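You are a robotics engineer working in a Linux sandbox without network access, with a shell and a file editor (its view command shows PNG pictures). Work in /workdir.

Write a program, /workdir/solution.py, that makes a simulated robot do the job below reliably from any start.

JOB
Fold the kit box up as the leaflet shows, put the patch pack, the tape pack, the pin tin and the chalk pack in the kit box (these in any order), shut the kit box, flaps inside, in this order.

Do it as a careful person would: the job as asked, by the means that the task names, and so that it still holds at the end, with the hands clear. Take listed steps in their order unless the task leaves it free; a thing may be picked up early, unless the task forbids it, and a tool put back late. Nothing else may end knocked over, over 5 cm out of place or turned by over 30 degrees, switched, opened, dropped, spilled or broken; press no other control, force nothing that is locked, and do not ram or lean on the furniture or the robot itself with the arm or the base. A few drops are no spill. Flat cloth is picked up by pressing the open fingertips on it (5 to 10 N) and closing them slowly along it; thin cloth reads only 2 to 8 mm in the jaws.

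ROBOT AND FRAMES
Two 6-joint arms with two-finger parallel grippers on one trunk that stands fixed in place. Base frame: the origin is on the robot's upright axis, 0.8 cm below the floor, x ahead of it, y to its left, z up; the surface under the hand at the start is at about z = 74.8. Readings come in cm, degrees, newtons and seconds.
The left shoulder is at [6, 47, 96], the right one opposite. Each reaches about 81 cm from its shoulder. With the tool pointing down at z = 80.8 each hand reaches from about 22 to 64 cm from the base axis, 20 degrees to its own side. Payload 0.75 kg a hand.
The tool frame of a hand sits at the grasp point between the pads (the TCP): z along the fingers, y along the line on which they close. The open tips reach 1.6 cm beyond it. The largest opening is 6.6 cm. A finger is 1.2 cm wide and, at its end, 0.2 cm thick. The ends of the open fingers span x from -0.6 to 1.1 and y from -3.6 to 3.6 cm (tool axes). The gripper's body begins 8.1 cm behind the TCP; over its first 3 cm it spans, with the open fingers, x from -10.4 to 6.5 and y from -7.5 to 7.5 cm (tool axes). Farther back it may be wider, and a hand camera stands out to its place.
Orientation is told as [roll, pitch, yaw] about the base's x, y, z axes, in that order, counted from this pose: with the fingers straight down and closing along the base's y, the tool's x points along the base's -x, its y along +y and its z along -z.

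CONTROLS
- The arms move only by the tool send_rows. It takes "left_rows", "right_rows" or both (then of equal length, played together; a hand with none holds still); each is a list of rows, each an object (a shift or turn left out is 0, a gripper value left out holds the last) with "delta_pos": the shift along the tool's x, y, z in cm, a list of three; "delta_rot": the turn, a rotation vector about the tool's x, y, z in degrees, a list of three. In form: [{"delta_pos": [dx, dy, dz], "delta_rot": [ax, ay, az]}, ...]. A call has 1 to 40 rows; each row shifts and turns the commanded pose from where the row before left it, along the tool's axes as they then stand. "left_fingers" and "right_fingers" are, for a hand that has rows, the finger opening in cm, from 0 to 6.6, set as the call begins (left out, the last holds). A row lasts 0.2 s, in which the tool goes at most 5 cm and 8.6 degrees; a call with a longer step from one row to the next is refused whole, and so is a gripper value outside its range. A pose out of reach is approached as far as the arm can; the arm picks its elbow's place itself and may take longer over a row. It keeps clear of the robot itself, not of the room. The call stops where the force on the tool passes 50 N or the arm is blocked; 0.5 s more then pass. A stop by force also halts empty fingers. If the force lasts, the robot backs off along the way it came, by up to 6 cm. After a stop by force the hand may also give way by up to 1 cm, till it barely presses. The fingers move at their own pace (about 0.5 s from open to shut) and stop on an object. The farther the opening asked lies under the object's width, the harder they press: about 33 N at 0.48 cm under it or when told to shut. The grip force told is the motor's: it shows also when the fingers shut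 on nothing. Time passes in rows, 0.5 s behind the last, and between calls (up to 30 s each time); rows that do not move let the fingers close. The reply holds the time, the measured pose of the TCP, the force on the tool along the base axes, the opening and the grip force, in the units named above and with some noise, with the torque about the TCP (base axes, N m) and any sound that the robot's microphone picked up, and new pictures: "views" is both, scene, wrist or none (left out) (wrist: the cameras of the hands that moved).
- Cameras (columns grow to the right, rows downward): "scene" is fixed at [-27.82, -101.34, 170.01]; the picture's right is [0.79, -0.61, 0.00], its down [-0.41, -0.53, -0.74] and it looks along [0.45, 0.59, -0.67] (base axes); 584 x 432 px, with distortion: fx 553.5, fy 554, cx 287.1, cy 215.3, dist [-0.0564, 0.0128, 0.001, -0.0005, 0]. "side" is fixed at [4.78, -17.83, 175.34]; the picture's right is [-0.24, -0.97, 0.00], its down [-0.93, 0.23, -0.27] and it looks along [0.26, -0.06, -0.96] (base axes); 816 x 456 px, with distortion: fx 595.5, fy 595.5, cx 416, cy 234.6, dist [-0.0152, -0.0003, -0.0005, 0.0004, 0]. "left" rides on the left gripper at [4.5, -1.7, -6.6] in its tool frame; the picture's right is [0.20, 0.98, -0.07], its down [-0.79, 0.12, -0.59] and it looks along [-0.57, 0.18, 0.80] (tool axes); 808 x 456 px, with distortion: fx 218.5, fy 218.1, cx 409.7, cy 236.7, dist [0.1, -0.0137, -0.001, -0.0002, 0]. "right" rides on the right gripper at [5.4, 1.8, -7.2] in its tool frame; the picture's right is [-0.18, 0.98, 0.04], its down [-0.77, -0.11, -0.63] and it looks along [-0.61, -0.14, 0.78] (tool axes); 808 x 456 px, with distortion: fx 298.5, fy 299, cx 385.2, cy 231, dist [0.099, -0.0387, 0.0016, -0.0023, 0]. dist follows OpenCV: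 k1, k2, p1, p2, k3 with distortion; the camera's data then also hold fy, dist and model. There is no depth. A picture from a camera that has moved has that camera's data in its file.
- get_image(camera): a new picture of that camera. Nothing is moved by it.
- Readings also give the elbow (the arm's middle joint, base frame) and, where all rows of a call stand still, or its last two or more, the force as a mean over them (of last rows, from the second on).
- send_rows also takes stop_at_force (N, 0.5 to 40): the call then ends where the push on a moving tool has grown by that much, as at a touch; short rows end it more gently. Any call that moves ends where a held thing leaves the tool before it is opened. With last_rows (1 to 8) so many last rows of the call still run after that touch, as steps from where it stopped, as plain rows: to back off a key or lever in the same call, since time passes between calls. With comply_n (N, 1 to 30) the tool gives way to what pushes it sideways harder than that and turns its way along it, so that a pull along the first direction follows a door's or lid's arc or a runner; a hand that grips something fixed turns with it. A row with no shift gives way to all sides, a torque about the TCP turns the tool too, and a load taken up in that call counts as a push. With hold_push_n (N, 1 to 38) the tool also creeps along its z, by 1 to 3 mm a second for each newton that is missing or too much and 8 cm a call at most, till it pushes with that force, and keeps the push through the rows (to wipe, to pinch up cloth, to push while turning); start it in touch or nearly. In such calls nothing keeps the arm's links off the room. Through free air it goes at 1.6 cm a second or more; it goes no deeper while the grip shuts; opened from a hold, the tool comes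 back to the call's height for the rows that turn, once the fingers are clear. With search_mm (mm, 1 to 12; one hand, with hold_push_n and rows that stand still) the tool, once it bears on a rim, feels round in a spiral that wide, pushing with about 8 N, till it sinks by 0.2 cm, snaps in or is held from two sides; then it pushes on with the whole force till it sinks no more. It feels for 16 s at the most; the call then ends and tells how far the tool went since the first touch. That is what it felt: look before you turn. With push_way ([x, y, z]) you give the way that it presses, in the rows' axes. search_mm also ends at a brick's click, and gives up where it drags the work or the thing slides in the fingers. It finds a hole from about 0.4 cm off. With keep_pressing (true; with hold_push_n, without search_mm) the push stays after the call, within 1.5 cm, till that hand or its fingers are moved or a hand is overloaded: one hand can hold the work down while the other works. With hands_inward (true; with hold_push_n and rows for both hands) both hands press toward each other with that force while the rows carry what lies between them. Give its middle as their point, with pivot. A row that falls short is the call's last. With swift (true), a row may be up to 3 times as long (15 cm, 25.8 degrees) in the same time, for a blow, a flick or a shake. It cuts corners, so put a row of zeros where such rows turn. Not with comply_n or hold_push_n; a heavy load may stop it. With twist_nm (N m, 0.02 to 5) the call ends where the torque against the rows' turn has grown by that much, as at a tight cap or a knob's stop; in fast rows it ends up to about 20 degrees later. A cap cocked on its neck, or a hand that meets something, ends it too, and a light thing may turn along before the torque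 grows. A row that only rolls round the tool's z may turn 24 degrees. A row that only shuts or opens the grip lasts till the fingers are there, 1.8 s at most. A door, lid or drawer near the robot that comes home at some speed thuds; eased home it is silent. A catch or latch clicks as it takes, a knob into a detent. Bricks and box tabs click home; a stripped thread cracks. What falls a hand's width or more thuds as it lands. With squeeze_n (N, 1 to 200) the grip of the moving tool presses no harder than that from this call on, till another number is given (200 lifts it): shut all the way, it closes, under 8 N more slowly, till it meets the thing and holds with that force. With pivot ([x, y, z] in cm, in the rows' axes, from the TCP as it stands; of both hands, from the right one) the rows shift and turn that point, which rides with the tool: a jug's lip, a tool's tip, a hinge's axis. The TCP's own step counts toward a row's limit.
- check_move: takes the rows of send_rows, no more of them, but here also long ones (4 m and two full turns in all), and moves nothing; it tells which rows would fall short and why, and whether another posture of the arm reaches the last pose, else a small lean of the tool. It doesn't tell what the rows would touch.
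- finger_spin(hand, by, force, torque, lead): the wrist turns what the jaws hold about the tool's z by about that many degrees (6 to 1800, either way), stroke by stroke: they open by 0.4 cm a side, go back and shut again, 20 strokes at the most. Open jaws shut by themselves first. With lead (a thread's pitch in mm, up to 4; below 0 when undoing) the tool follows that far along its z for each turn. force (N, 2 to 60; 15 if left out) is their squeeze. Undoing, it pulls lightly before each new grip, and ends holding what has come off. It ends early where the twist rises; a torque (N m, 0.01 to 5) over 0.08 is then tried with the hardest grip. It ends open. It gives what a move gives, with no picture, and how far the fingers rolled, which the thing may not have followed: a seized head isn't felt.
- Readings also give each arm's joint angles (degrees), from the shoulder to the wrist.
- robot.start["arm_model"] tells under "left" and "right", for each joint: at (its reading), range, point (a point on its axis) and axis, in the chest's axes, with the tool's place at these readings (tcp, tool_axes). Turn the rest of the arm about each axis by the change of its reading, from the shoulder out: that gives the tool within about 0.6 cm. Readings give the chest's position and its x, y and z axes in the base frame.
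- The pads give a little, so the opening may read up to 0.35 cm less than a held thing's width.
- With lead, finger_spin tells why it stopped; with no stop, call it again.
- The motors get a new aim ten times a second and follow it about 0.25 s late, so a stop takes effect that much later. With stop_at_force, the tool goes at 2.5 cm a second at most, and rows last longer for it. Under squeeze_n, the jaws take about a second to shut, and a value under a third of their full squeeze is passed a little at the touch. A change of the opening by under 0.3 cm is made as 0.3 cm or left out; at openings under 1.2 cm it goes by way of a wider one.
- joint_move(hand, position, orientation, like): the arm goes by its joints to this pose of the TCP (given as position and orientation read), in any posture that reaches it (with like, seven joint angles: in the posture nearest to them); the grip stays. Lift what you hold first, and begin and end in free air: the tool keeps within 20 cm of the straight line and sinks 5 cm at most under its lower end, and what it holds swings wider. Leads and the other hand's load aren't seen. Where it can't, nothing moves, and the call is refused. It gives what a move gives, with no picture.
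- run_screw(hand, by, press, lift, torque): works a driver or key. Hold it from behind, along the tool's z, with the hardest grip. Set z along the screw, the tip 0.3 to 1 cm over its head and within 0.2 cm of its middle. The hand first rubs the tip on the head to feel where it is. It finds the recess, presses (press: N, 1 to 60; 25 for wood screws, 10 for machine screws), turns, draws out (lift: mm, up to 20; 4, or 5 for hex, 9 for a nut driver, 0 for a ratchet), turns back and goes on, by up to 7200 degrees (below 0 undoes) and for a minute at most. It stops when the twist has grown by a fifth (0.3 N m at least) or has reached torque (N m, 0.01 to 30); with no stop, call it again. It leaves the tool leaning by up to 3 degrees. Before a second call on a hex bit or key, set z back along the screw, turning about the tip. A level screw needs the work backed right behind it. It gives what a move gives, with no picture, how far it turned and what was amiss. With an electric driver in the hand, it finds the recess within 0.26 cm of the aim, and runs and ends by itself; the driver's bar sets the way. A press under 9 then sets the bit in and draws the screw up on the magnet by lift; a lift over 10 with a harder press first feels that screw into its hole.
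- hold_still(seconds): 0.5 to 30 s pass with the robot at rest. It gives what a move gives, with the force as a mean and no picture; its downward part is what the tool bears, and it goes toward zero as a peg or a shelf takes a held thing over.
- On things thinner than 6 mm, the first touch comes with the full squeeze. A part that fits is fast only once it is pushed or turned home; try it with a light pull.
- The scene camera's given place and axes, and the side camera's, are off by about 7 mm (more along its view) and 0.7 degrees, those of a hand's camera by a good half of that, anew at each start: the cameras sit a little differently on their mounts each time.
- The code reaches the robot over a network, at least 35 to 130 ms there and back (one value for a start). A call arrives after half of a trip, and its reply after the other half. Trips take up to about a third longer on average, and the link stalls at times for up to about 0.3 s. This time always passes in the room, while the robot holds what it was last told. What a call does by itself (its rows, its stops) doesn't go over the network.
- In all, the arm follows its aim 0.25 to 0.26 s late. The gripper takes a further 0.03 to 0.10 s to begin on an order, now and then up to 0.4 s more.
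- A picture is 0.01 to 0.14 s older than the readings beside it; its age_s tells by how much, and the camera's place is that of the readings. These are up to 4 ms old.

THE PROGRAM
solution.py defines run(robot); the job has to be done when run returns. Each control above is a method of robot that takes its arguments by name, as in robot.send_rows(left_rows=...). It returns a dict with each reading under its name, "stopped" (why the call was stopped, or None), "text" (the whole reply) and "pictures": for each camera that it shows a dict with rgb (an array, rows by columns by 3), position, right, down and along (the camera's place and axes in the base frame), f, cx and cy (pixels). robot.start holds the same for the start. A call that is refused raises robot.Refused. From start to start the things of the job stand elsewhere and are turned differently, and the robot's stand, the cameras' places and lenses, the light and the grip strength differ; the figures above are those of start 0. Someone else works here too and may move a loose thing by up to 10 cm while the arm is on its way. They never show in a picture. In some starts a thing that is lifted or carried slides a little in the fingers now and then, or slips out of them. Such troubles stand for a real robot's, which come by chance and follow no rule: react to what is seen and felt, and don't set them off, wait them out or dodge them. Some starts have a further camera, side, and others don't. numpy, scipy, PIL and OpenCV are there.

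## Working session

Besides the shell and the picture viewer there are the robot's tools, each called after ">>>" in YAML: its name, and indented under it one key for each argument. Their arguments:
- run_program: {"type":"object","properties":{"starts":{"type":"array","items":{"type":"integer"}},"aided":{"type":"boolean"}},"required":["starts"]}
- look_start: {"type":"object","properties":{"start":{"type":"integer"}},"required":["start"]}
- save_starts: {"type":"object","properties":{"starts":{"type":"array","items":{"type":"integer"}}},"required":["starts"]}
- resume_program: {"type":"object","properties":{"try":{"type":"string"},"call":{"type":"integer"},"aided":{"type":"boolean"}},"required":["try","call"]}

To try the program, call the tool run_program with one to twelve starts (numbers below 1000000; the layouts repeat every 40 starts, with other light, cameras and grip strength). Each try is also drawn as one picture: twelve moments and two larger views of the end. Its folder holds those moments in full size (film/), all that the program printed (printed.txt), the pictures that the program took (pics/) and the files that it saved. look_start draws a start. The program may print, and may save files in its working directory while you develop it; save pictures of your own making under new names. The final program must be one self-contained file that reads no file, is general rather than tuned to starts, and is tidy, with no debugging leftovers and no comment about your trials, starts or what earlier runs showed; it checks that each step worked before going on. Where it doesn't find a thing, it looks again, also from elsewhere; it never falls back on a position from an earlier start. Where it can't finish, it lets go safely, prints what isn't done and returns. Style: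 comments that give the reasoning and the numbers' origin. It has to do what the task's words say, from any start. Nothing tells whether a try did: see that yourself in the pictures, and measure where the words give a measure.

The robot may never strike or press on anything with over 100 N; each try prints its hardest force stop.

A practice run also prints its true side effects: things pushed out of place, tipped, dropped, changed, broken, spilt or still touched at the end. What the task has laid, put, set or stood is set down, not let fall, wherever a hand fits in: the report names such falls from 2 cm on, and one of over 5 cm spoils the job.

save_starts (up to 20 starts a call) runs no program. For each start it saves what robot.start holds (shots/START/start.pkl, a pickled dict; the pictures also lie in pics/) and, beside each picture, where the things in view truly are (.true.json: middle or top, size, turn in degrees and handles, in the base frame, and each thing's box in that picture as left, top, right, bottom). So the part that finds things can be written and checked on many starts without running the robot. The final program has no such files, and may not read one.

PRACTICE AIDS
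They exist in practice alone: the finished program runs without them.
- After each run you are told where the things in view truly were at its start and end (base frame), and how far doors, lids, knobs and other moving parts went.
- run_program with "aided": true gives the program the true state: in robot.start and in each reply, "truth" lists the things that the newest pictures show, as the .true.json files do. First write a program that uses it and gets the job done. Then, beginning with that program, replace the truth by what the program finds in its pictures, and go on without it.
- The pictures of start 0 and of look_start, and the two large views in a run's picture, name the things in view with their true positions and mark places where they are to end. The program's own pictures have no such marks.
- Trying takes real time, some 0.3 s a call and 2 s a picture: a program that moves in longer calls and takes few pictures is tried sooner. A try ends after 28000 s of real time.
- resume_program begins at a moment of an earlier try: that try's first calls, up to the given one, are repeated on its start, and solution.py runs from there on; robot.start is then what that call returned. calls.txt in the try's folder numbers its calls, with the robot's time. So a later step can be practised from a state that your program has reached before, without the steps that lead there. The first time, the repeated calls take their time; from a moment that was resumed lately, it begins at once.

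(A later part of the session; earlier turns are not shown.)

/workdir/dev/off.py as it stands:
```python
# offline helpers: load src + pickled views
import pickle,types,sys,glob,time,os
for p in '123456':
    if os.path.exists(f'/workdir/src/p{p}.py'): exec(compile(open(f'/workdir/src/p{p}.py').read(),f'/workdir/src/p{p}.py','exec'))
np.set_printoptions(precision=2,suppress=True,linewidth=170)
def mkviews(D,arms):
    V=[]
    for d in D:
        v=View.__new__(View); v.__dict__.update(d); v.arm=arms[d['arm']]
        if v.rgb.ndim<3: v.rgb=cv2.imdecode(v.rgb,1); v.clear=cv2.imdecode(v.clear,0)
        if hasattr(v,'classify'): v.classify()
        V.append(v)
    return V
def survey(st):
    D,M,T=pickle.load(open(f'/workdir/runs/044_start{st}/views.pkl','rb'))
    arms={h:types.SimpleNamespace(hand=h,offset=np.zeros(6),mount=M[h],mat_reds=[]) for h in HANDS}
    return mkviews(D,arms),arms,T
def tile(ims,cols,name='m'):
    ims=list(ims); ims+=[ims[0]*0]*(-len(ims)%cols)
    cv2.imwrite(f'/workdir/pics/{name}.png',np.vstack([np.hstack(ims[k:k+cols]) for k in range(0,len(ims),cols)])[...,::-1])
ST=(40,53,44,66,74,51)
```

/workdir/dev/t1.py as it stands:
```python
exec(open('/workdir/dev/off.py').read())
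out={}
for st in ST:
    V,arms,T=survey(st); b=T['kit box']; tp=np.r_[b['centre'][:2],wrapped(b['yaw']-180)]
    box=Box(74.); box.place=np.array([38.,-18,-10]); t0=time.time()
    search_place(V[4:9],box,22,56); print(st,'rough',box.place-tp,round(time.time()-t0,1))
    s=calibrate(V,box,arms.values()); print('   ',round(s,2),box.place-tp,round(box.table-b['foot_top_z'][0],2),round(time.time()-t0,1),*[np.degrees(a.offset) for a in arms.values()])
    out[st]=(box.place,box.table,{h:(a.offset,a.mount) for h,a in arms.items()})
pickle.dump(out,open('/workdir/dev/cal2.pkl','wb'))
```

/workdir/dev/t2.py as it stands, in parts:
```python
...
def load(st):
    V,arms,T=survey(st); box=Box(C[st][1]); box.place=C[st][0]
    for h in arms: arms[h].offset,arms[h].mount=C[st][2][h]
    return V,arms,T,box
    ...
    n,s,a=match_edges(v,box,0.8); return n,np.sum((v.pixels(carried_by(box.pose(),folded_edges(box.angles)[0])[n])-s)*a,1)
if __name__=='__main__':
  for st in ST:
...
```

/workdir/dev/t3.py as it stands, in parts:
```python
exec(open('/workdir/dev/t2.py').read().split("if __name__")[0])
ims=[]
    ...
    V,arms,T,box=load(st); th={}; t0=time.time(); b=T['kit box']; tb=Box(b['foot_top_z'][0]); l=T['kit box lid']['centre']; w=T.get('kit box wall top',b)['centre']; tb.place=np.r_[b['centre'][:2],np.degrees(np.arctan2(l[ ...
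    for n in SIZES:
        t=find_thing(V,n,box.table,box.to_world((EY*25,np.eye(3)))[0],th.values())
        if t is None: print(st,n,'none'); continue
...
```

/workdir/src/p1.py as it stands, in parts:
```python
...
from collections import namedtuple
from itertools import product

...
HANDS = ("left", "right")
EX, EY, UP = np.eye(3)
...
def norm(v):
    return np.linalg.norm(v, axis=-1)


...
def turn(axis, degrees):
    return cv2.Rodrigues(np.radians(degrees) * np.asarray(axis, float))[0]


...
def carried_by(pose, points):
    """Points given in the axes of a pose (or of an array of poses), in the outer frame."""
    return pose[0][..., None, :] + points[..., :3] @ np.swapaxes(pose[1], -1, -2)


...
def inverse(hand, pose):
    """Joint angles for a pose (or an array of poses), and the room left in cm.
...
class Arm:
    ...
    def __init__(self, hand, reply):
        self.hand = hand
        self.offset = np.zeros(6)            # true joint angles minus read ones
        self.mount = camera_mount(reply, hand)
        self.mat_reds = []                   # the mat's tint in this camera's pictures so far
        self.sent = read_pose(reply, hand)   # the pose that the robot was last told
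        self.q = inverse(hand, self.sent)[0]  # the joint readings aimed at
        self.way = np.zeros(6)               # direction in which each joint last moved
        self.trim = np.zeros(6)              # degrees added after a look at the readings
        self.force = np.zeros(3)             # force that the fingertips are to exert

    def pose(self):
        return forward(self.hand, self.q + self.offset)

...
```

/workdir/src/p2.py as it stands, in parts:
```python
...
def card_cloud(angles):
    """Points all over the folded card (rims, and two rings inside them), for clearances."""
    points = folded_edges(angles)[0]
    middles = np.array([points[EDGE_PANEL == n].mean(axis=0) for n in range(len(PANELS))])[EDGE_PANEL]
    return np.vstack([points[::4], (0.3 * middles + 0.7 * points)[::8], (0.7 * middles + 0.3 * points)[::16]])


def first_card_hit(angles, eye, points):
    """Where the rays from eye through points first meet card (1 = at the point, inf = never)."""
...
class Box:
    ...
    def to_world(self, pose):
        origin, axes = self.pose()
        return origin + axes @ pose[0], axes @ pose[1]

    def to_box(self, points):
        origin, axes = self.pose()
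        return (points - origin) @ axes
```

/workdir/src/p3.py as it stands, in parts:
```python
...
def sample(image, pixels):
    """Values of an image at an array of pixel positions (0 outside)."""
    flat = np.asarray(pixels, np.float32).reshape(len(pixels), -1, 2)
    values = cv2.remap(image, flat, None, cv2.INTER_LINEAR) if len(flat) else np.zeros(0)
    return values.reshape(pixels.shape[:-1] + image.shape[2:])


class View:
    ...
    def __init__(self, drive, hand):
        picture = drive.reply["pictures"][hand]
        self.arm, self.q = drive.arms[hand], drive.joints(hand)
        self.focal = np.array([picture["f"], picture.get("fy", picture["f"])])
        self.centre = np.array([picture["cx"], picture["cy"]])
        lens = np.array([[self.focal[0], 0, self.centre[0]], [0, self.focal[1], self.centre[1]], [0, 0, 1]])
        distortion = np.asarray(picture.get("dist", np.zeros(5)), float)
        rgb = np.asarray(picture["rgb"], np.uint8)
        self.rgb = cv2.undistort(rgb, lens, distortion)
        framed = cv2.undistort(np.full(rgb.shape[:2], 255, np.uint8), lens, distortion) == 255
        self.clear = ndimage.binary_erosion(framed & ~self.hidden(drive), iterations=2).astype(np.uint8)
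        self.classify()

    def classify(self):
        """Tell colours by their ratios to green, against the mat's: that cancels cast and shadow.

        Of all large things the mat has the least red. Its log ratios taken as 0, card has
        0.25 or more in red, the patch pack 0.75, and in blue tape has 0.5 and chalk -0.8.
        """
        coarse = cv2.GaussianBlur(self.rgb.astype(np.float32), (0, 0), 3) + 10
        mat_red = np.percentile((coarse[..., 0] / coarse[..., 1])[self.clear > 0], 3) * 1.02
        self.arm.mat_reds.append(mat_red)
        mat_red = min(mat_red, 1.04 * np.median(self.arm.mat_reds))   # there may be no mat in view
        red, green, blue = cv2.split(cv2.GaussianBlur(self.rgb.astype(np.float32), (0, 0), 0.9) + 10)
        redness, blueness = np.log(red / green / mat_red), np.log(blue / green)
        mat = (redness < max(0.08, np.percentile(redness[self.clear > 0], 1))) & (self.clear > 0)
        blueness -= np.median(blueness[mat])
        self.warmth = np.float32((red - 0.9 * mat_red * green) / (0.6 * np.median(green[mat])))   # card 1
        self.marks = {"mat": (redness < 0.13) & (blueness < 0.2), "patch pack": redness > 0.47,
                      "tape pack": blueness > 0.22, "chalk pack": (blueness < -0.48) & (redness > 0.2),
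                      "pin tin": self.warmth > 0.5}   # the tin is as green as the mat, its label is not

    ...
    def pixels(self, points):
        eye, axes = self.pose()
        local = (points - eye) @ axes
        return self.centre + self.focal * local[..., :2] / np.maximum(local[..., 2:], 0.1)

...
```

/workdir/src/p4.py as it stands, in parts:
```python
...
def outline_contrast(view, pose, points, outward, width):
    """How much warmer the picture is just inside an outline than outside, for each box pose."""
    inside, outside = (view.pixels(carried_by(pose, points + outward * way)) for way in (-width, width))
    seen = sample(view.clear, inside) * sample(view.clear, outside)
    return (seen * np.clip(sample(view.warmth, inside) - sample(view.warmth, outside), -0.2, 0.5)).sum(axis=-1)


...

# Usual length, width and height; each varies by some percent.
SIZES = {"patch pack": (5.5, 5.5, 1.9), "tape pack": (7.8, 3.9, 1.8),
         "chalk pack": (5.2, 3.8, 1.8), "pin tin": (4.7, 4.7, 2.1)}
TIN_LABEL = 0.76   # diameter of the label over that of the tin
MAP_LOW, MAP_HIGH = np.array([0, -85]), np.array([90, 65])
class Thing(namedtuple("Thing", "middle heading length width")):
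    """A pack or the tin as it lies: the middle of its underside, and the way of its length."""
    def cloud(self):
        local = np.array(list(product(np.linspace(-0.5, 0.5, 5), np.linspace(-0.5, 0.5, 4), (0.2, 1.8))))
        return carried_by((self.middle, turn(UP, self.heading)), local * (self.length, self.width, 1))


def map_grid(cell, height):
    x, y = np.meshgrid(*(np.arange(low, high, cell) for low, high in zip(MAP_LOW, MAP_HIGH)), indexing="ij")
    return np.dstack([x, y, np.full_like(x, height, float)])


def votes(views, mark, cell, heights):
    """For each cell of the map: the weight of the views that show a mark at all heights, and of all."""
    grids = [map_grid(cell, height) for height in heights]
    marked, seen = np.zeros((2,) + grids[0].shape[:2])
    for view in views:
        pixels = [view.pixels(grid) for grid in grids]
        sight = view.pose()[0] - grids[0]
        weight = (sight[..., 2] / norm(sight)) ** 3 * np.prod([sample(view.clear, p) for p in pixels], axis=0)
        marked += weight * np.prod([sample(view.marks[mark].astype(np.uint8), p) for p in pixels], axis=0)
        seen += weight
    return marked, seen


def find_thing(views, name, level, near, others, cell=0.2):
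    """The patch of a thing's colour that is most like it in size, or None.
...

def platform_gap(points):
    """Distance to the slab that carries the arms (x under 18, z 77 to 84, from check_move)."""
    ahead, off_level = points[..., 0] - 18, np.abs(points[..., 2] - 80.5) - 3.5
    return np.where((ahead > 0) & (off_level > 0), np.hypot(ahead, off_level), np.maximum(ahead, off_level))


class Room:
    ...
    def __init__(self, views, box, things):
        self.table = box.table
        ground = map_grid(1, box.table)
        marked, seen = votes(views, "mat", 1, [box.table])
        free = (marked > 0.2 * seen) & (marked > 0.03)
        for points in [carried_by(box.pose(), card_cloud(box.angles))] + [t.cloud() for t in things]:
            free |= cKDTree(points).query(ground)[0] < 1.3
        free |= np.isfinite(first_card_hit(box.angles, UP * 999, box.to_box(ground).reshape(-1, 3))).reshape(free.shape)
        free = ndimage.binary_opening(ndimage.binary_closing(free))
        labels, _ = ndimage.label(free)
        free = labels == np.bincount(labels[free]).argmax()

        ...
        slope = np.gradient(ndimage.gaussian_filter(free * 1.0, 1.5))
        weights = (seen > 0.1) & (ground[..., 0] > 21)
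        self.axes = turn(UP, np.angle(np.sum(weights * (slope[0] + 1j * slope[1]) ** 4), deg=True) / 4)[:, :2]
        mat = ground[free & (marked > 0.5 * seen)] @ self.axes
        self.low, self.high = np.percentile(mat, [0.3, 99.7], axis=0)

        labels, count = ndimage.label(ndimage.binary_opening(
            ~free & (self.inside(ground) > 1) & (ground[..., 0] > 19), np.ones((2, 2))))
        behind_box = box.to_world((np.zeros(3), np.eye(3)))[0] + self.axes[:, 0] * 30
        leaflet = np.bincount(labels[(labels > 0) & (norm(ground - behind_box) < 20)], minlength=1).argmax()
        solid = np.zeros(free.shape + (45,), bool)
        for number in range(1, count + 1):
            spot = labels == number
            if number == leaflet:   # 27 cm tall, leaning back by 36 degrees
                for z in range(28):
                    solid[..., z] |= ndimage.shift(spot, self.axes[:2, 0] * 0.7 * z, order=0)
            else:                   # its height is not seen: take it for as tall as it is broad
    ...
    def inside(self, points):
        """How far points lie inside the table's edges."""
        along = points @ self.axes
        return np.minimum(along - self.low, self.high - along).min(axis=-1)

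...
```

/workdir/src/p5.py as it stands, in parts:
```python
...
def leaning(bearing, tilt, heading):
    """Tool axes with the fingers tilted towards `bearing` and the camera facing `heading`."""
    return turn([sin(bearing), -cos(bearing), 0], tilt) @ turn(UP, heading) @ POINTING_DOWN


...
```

View /workdir/pics/m.png

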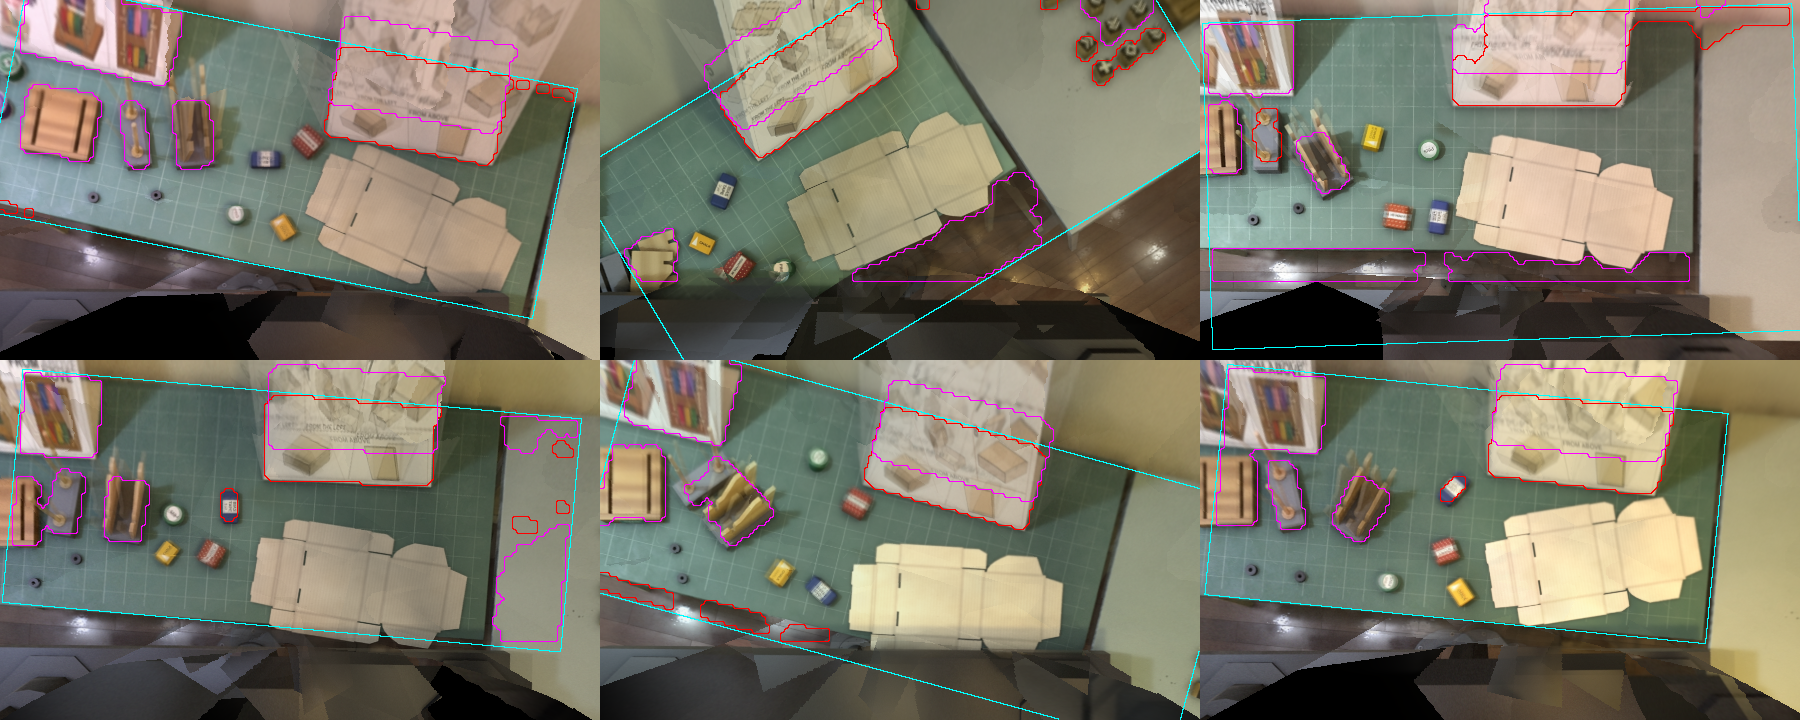

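```bash
cd /workdir; cat > /tmp/c9.py <<'E'
exec(open('/workdir/dev/t2.py').read().split("if __name__")[0])
ims=[]
for st in ST:
    V,arms,T,box=load(st)
    P=carried_by(box.pose(),np.array([(15,y,0) for y in np.arange(-12,14,.5)]+[(x,20.3,0) for x in np.arange(-6,14,.5)]))
    for h in HANDS:
        o=[]
        for v,e in zip([v for v in V if v.arm.hand==h],arms[h].mat_reds):
            p=v.pixels(P); k=sample(v.clear,p)>0; c=sample(v.rgb,p)[k]+10.
            o.append('%d/%s'%(100*np.log(e),'%d'%(100*np.median(np.log(c[:,0]/c[:,1]))) if k.sum()>15 else ''))
        print(st,h[0],*[x.replace('-','') for x in o])
    G=map_grid(0.25,box.table); acc=0; ws=1e-6
    for v in V:
        f=np.log(cv2.GaussianBlur(v.rgb.astype(np.float32),(0,0),0.9)+10); a=np.float32(f[...,0]-f[...,1]-np.log(np.median(v.arm.mat_reds)))
        p=v.pixels(G); s=v.pose()[0]-G; w=(s[...,2]/norm(s))**4*sample(v.clear,p); acc=acc+sample(a,p)*w; ws=ws+w
    ims.append(cv2.applyColorMap(np.clip(64+acc/ws*640,0,255).astype(np.uint8),cv2.COLORMAP_JET)[::-1,::-1,::-1])
tile(ims,3)
E
python3 /tmp/c9.py
```

```text
40 l 12/ 13/12 13/ 13/13 11/2 13/10 12/11 11/6 8/7 10/11 11/13 12/
40 r 11/11 10/11 9/10 8/10 9/10 6/ 8/2 9/ 7/ 10/10 9/9 8/9 8/11 9/0 5/0
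53 l 22/21 22/21 21/ 21/20 21/21 22/22 20/ 16/21 18/ 19/ 21/22 18/20
53 r 16/15 14/15 14/ 0/ 5/18 6/ 14/ 6/ 15/15 17/18 15/15 15/15 14/16 13/15 14/5
44 l 16/18 17/18 17/18 15/17 14/16 16/17 16/16 16/17 11/15 13/ 14/17 14/14
44 r 3/6 4/6 4/5 1/5 2/5 0/ 0/0 1/2 2/3 2/4 4/7 5/4 2/3 3/5 3/5
66 l 15/16 16/17 16/ 15/16 15/15 15/17 15/14 11/6 15/15 14/ 15/ 14/15
66 r 15/17 15/17 14/ 14/16 14/15 11/ 13/17 12/13 14/15 14/15 15/14 14/15 15/16 3/ 13/16
74 l 19/19 19/20 20/ 19/19 18/18 19/20 18/19 19/18 10/19 18/19 17/ 19/19
74 r 15/16 15/16 14/ 13/15 14/15 10/ 12/15 13/13 11/13 12/14 13/13 14/15 15/16 13/14 7/1
51 l 16/14 16/16 16/ 16/15 14/15 15/17 13/15 16/15 15/16 13/16 11/ 14/15
51 r 16/16 16/17 14/16 14/15 14/15 11/0 14/17 12/ 14/14 15/17 15/15 14/15 14/17 14/10 14/6
```

View /workdir/pics/m.png

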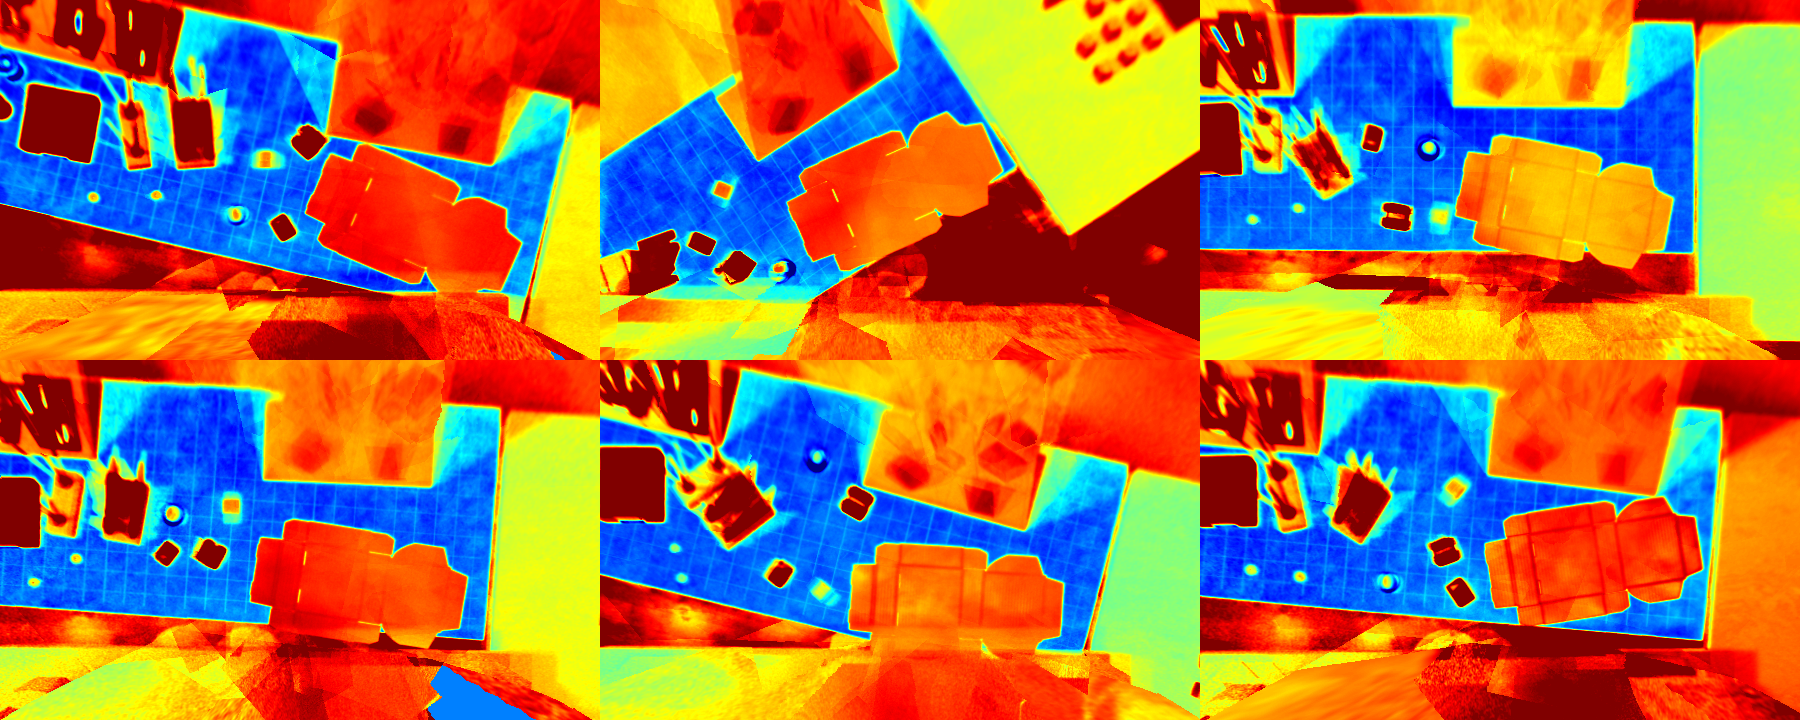

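```bash
cd /workdir; python3 - <<'E'
s=open('/workdir/src/p3.py').read()
a=s.index("    def classify(self):"); b=s.index("    def pose(self):")
s=s[:a]+'''    def note_mat(self):
        """Of all large things the green mat has the least red; that gives this camera's cast."""
        coarse = cv2.GaussianBlur(self.rgb.astype(np.float32), (0, 0), 3)[self.clear > 0] + 10
        red = coarse[:, 0] / coarse[:, 1]
        mat = coarse[red <= np.percentile(red, 6)]
        self.arm.mat_colours.append(np.append(np.median(mat[:, ::2] / mat[:, 1:2], axis=0), np.median(mat[:, 1])))

    @cached_property
    def marks(self):
        """Tell colours by their log ratios to green, against the mat's: that cancels shadows.

        In red, card then has about 0.2 and the patch pack 0.75; in blue, the tape pack
        has 0.5 and the chalk pack -0.8. Warmth is about 0.15 on the mat and 1 on card.
        """
        mat_red, mat_blue, brightness = np.percentile(self.arm.mat_colours, 35, axis=0)
        red, green, blue = cv2.split(cv2.GaussianBlur(self.rgb.astype(np.float32), (0, 0), 0.9) + 10)
        redness, blueness = np.log(red / green / mat_red), np.log(blue / green / mat_blue)
        mat = (redness < 0.085) & (blueness < 0.2) & (self.clear > 0)
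        if mat.mean() > 0.02:
            brightness = np.median(green[mat])
        warmth = np.float32((red - 0.92 * mat_red * green) / (0.6 * brightness))
        return {"warmth": warmth, "mat": mat, "patch pack": redness > 0.48,
                "tape pack": blueness > 0.22, "chalk pack": (blueness < -0.52) & (redness > 0.2),
                "pin tin": warmth > 0.42}   # the tin is as green as the mat, but its label is white

'''+s[b:]
s=s.replace("        self.classify()\n","        self.note_mat()\n")
open('/workdir/src/p3.py','w').write(s)
s=open('/workdir/src/p1.py').read()
s=s.replace("""        self.mat_reds = []                   # the mat's tint in this camera's pictures so far
""","""        self.mat_colours = []                # the mat as this arm's camera has shown it so far
""").replace("from itertools","from functools import cached_property\nfrom itertools")
open('/workdir/src/p1.py','w').write(s)
s=open('/workdir/dev/off.py').read()
s=s.replace("mat_reds=[]","mat_colours=[]").replace("if hasattr(v,'classify'): v.classify()","v.note_mat()")
open('/workdir/dev/off.py','w').write(s)
s=open('/workdir/src/p4.py').read()
s=s.replace("view.warmth","view.marks[\"warmth\"]")
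a=s.index("def votes("); b=s.index("def platform_gap")
s=s[:a]+'''def votes(views, names, cell, heights):
    """For each mark and map cell, the share of the views that show it there at all heights.

    Steep views count most. Where no view reaches, the share is 0.
    """
    grids = [np.float32(map_grid(cell, height)) for height in heights]
    marked, seen = dict.fromkeys(names, 0.0), 0.03
    for view in views:
        pixels = [np.float32(view.pixels(grid)) for grid in grids]
        sight = np.float32(view.pose()[0]) - grids[0]
        weight = (sight[..., 2] / norm(sight)) ** 4 * np.all([sample(view.clear, p) for p in pixels], axis=0)
        seen = seen + weight
        for name in names:
            marked[name] += weight * np.all([sample(np.uint8(view.marks[name]), p) for p in pixels], axis=0)
    return {name: marked[name] / seen for name in names}


def blobs(mask, cell, bridge):
    """Map points of each blob in a mask; parts less than `bridge` apart count as one."""
    mask = ndimage.binary_opening(mask)
    labels, _ = ndimage.label(ndimage.distance_transform_edt(~mask) <= bridge / 2 / cell)
    for number, window in enumerate(ndimage.find_objects(labels), start=1):
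        cells = np.argwhere((labels[window] == number) & mask[window]) + [w.start for w in window]
        if len(cells) * cell ** 2 > 2:
            yield np.float32(MAP_LOW + cells * cell)


def find_things(views, expected, level, cell=0.2):
    """For each name in `expected`, the blob of its colour that is most like it and nearest.

    A spot belongs to a pack's footprint where its colour shows both near the bottom and
    at the top, which takes the side faces out of slanting views.
    """
    shares = votes(views, list(SIZES)[:3], cell, [level + 1.8, level + 0.6])
    shares.update(votes(views, ["pin tin"], cell, [level + 2.1]))
    found = {}
    for name, (length, width) in SIZES.items():
        tin, least = name == "pin tin", 1.0
        for points in blobs(shares[name] > 0.5, cell, 0.7 if tin else 4.6):   # labels part the packs
            middle, sides, heading = cv2.minAreaRect(points)
            filled = cv2.contourArea(cv2.convexHull(points)) / np.prod(sides)
            long, short = (np.sort(sides)[::-1] + cell / 2) / (TIN_LABEL if tin else 1)
            thing = Thing(np.append(middle, level), heading + 90 * (sides[0] < sides[1]), long, short)
            cost = (1.2 * (abs(np.log(long / length)) + abs(np.log(short / width)))
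                    + 2 * abs(filled - (0.82 if tin else 0.93)) + norm(thing.middle - expected[name]) / 70)
            if cost < least and all(norm(thing.middle - t.middle) > 2.5 for n, t in found.items() if n != name):
                found[name], least = thing, cost
    return found


'''+s[b:]
s=s.replace('''# Usual length, width and height; each varies by some percent.
SIZES = {"patch pack": (5.5, 5.5, 1.9), "tape pack": (7.8, 3.9, 1.8),
         "chalk pack": (5.2, 3.8, 1.8), "pin tin": (4.7, 4.7, 2.1)}
TIN_LABEL = 0.76 ''','''# Usual length and width; each varies by some percent. All four are about 2 cm high.
SIZES = {"patch pack": (5.5, 5.5), "tape pack": (7.8, 3.9), "chalk pack": (5.2, 3.8), "pin tin": (4.7, 4.7)}
TIN_LABEL = 0.72 ''')
a=s.index("        marked, seen = votes(views, \"mat\""); b=s.index("        behind_box =")
s=s[:a]+'''        share = votes(views, ["mat"], 0.5, [box.table])["mat"]
        share = ndimage.minimum_filter(ndimage.median_filter(share, 3), 2)[::2, ::2]
        from_above = first_card_hit(box.angles, UP * 999, box.to_box(ground).reshape(-1, 3))
        taken = np.isfinite(from_above).reshape(share.shape)
        for points in [carried_by(box.pose(), card_cloud(box.angles))] + [t.cloud() for t in things]:
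            taken |= cKDTree(points).query(ground)[0] < 1.7
        labels, _ = ndimage.label(ndimage.binary_opening((share > 0.5) | taken, iterations=2))
        open_mat = (labels == np.bincount(labels[taken]).argmax()) & ~taken

        # The table's edges and the leaflet's foot all run the same two ways.
        slope = np.gradient(ndimage.gaussian_filter(np.maximum(share, taken), 1.5))
        telling = ~ndimage.binary_dilation(taken, iterations=3) & (ground[..., 0] > 22)
        self.axes = turn(UP, np.angle(np.sum(telling * (slope[0] + 1j * slope[1]) ** 4), deg=True) / 4)[:, :2]
        along = ground[open_mat] @ self.axes
        self.low, self.high = np.percentile(along, [0.2, 99.8], axis=0)

        labels, count = ndimage.label((share < 0.35) & ~taken & (self.inside(ground) > 2.5) & (ground[..., 0] > 20))
'''+s[b:]
open('/workdir/src/p4.py','w').write(s)
s=open('/workdir/dev/t3.py').read()
s=s.replace("    for n in SIZES:\n        t=find_thing(V,n,box.table,box.to_world((EY*25,np.eye(3)))[0],th.values())","    th=find_things(V,dict.fromkeys(SIZES,box.to_world((EY*30,np.eye(3)))[0]),box.table)\n    for n in SIZES:\n        t=th.get(n)")
open('/workdir/dev/t3.py','w').write(s)
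E
python3 dev/t1.py | grep -v rough | cut -c1-50;python3 dev/t3.py
```

```text
    0.87 [-0.45 -0.26 -0.2 ] 0.03 3.3 [ 0.19 -0.34
    0.84 [-0.62 -0.13 -0.31] -0.14 3.0 [-0.59  0.6
    0.92 [-0.62 -0.54 -1.02] 0.11 3.1 [ 0.11 -0.02
    0.87 [ 0.54 -0.39 -0.99] 0.17 3.1 [ 0.73 -0.18
    0.75 [ 0.48 -0.29 -0.38] 0.04 3.1 [-0.22 -0.02
    0.91 [ 0.19  0.31 -0.17] 0.32 3.4 [-0.46  0.02
40 patch [ 0.07 -0.19] -1 [-0.23 -0.23] 40 tape  [-0.02  0.06] -1 [-0.2 -0.4] 40 chalk [-0.18 -0.52] 1 [-0.71 -0.08] 40 pin t [ 0.03 -0.09] 24 [ 0.05 -0.15] Traceback (most recent call last):
  File "/workdir/dev/t3.py", line 10, in <module>
    t1=time.time(); R=Room(V,box,th.values()); print('%.1f %.1f'%(t1-t0,time.time()-t1))
                      ~~~~^^^^^^^^^^^^^^^^^^^
  File "/workdir/src/p4.py", line 199, in __init__
    solid = np.zeros(free.shape + (45,), bool)
                     ^^^^
NameError: name 'free' is not defined. Did you mean: 'frame'?
```

View /workdir/pics/m.png

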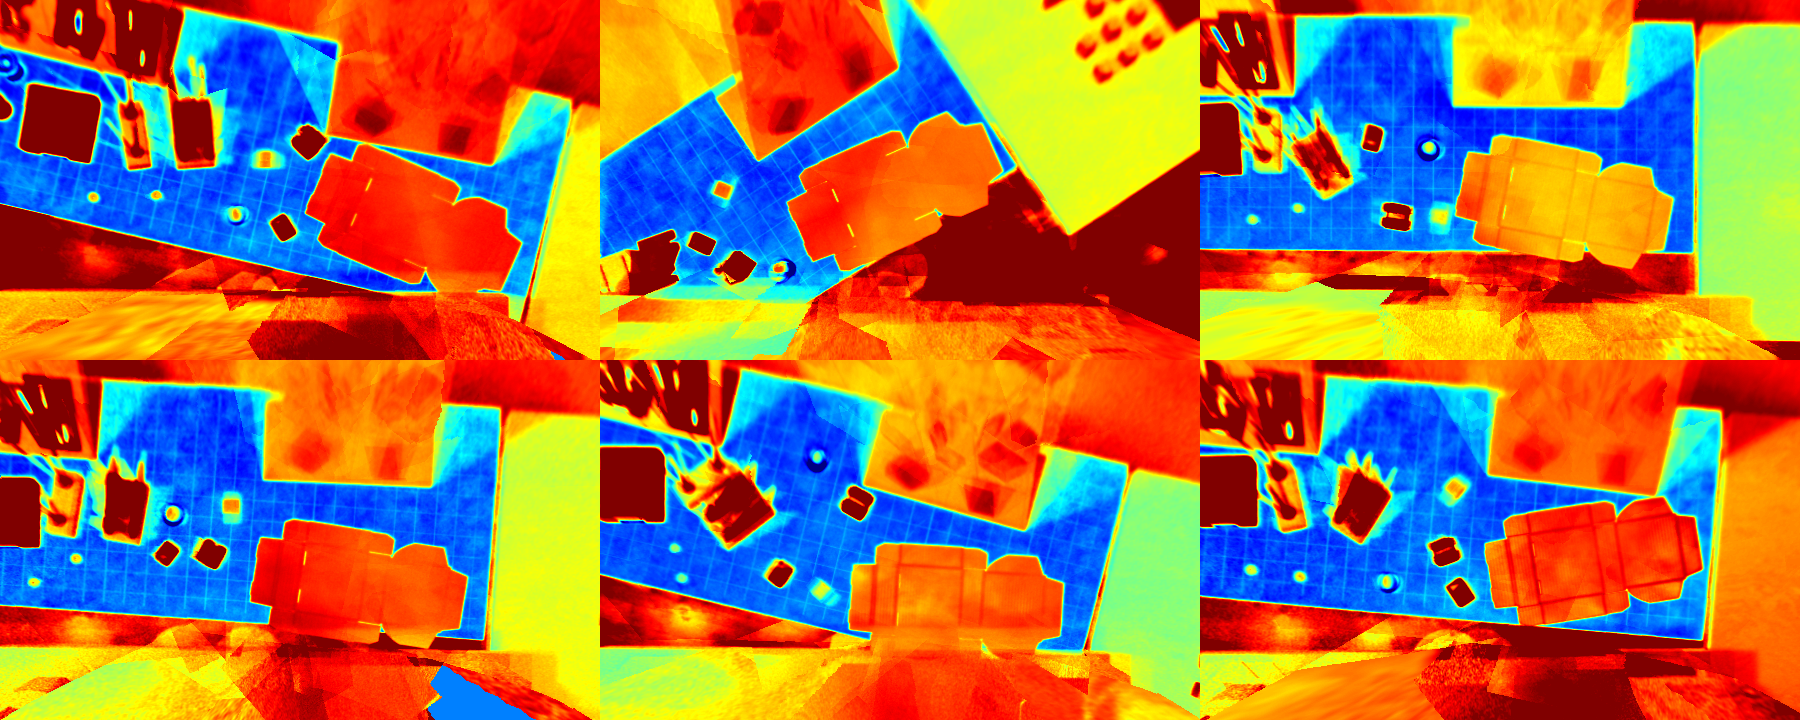

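```bash
cd /workdir; python3 - <<'E'
s=open('/workdir/src/p4.py').read()
a=s.index("def blobs("); b=s.index("def find_things")
s=s[:a]+'''def blobs(mask, cell):
    """Map points of each blob in a mask, and of each pair of them: a label parts a pack in two."""
    labels, _ = ndimage.label(ndimage.binary_opening(ndimage.binary_closing(mask)))
    parts = [np.float32(MAP_LOW + (np.argwhere(labels[window] == number) + [w.start for w in window]) * cell)
             for number, window in enumerate(ndimage.find_objects(labels), start=1)]
    parts = [part for part in parts if len(part) * cell ** 2 > 1.5]
    return parts + [np.vstack(pair) for pair in combinations(parts, 2) if norm(pair[0][0] - pair[1][0]) < 9]


'''+s[b:]
s=s.replace("cell, 0.7 if tin else 4.6):   # labels part the packs","cell):").replace("np.zeros(free.shape","np.zeros(share.shape")
open('/workdir/src/p4.py','w').write(s)
E
sed -i 's/from itertools import product/from itertools import combinations, product/' src/p1.py; sed -i 's/blueness < -0.52/blueness < -0.44/' src/p3.py; python3 dev/t3.py
```

```text
40 patch [ 0.07 -0.19] -1 [-0.23 -0.23] 40 tape  [-0.02  0.06] -1 [-0.2 -0.4] 40 chalk [ 0.02 -0.29] -2 [0.15 0.01] 40 pin t [ 0.03 -0.09] 24 [ 0.05 -0.15] 2.7 0.3
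53 patch [-0.11 -0.06] 0 [0.38 0.14] 53 tape  [-0.36  0.  ] -4 [ 0.02 -0.04] 53 chalk [-0.11 -0.03] 0 [0.1  0.24] 53 pin t [0.15 0.09] -4 [-0.22 -0.22] 2.5 0.3
44 patch [ 0.01 -0.1 ] -2 [ 0.06 -0.02] 44 tape  [-0.08  0.03] -1 [ 0.02 -0.02] 44 chalk [-0.16 -0.07] -1 [0.35 0.5 ] 44 pin t [-0.04 -0.1 ] -20 [-0.14 -0.42] 2.7 0.3
66 patch [ 0.01 -0.16] 0 [ 0.21 -0.09] 66 tape  [-0.19 -0.  ] -1 [-0.3 -0.1] 66 chalk [-0.03 -0.26] -1 [-0.04  0.36] 66 pin t [-0.13  0.03] -4 [ 0.05 -0.15] 2.7 0.3
74 patch [-0.05 -0.18] 1 [0.09 0.06] 74 tape  [-0.02 -0.07] -1 [-0.14 -0.15] 74 chalk [ 0.01 -0.38] -4 [0.2  0.32] 74 pin t [-0.25 -0.27] 40 [-0.67 -0.67] 2.7 0.3
51 patch [ 0.06 -0.1 ] 0 [0.4 0.2] 51 tape  [-0.15  0.11] 0 [-0.17 -0.48] 51 chalk [-0.   -0.23] 1 [0.23 0.29] 51 pin t [ 0.01 -0.09] 14 [0.06 0.06] 2.7 0.2
```

View /workdir/pics/m.png

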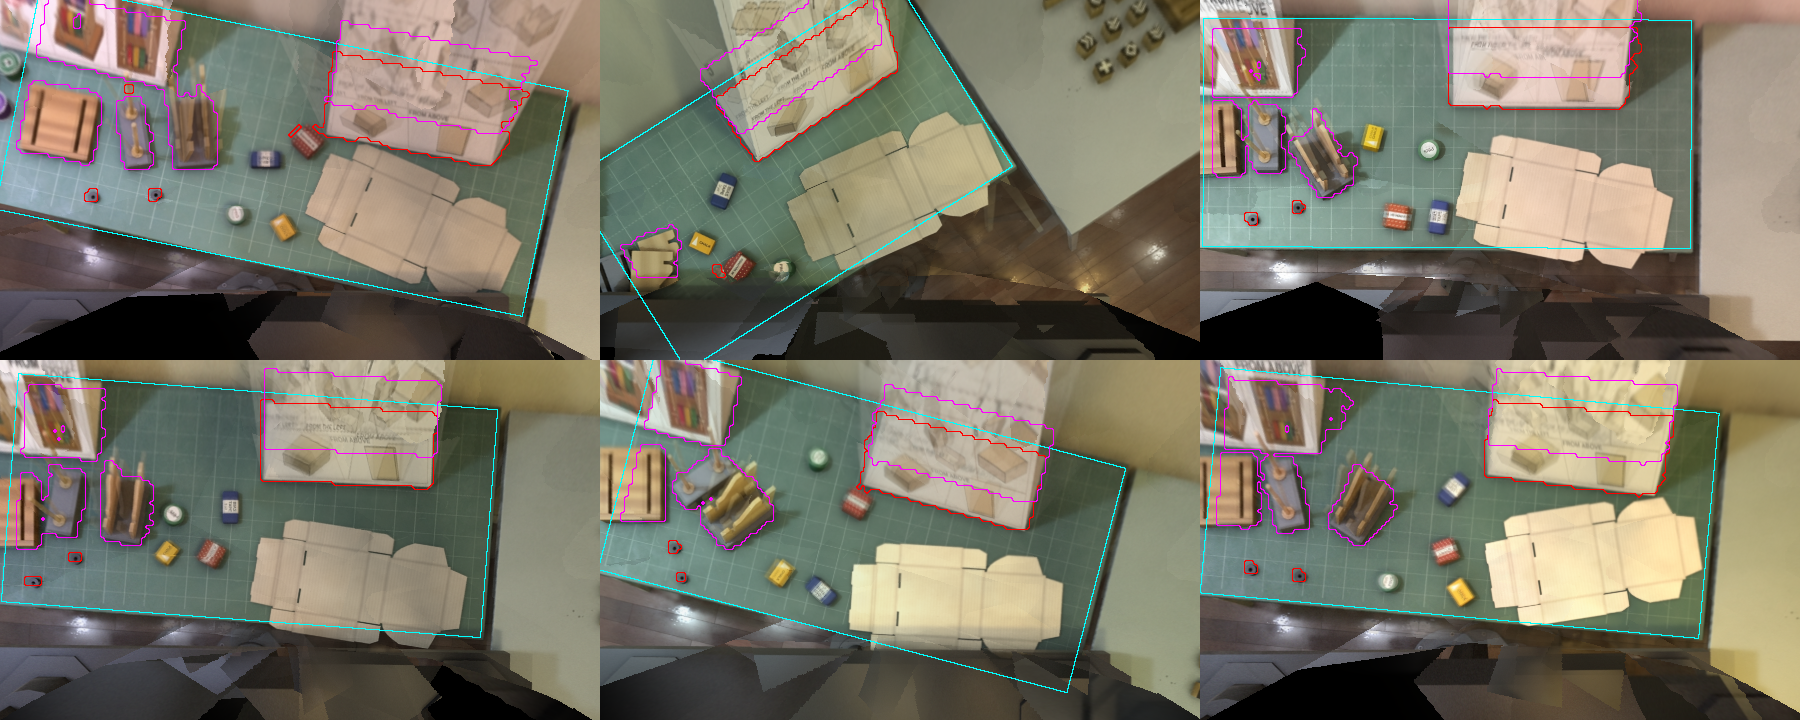

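```bash
cd /workdir; python3 - <<'E'
s=open('/workdir/src/p4.py').read()
s=s.replace('''        labels, count = ndimage.label((share < 0.35) & ~taken & (self.inside(ground) > 2.5) & (ground[..., 0] > 20))
''','''        blocked = (share < 0.35) & ~taken & (self.inside(ground) > 2.5) & (ground[..., 0] > 20)
        behind_things = ndimage.binary_dilation(taken, iterations=2)   # mat that they merely hide
        labels, count = ndimage.label(blocked & (~behind_things | ndimage.binary_opening(blocked, np.ones((3, 3)))))
''')
open('/workdir/src/p4.py','w').write(s)
E
cat > /tmp/c10.py <<'E'
exec(open('/workdir/dev/off.py').read()); exec(open('/workdir/dev/mock.py').read().split('class Mock')[0])
for i in range(40):
    S,T=load(i); o=[]
    for n in SIZES:
        if n not in T: continue
        t=T[n]; c=np.array(t['centre']); c[2]-=0.4; hd=t['yaw']+(90 if t['size'][1]>t['size'][0] else 0)
        H={'tape pack':(0,180),'pin tin':range(0,360,15)}.get(n,(0,90,180,270))
        best=None
        for tilt in (0,15,30,42):
            r=max(inverse(h,(c,leaning(hd+a,tilt,hd+a)))[1] for h in HANDS for a in H)
            if r>0.7: break
        if tilt>15: o.append('%s t%d r%.1f'%(n[:3],tilt,r))
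    if o: print(i,o,end='; ')
E
python3 /tmp/c10.py
```

```text
0 ['tap t30 r2.3']; 3 ['pin t42 r1.6']; 6 ['tap t30 r1.8']; 8 ['tap t42 r1.7']; 11 ['tap t42 r0.7']; 19 ['tap t30 r1.7']; 20 ['tap t30 r2.2']; 22 ['cha t30 r2.6']; 23 ['cha t30 r2.2']; 25 ['tap t42 r-0.4']; 32 ['cha t30 r1.6']; 33 ['tap t42 r1.3']; 34 ['pat t30 r2.9', 'pin t30 r1.7']; 38 ['pat t30 r2.8']; 
```

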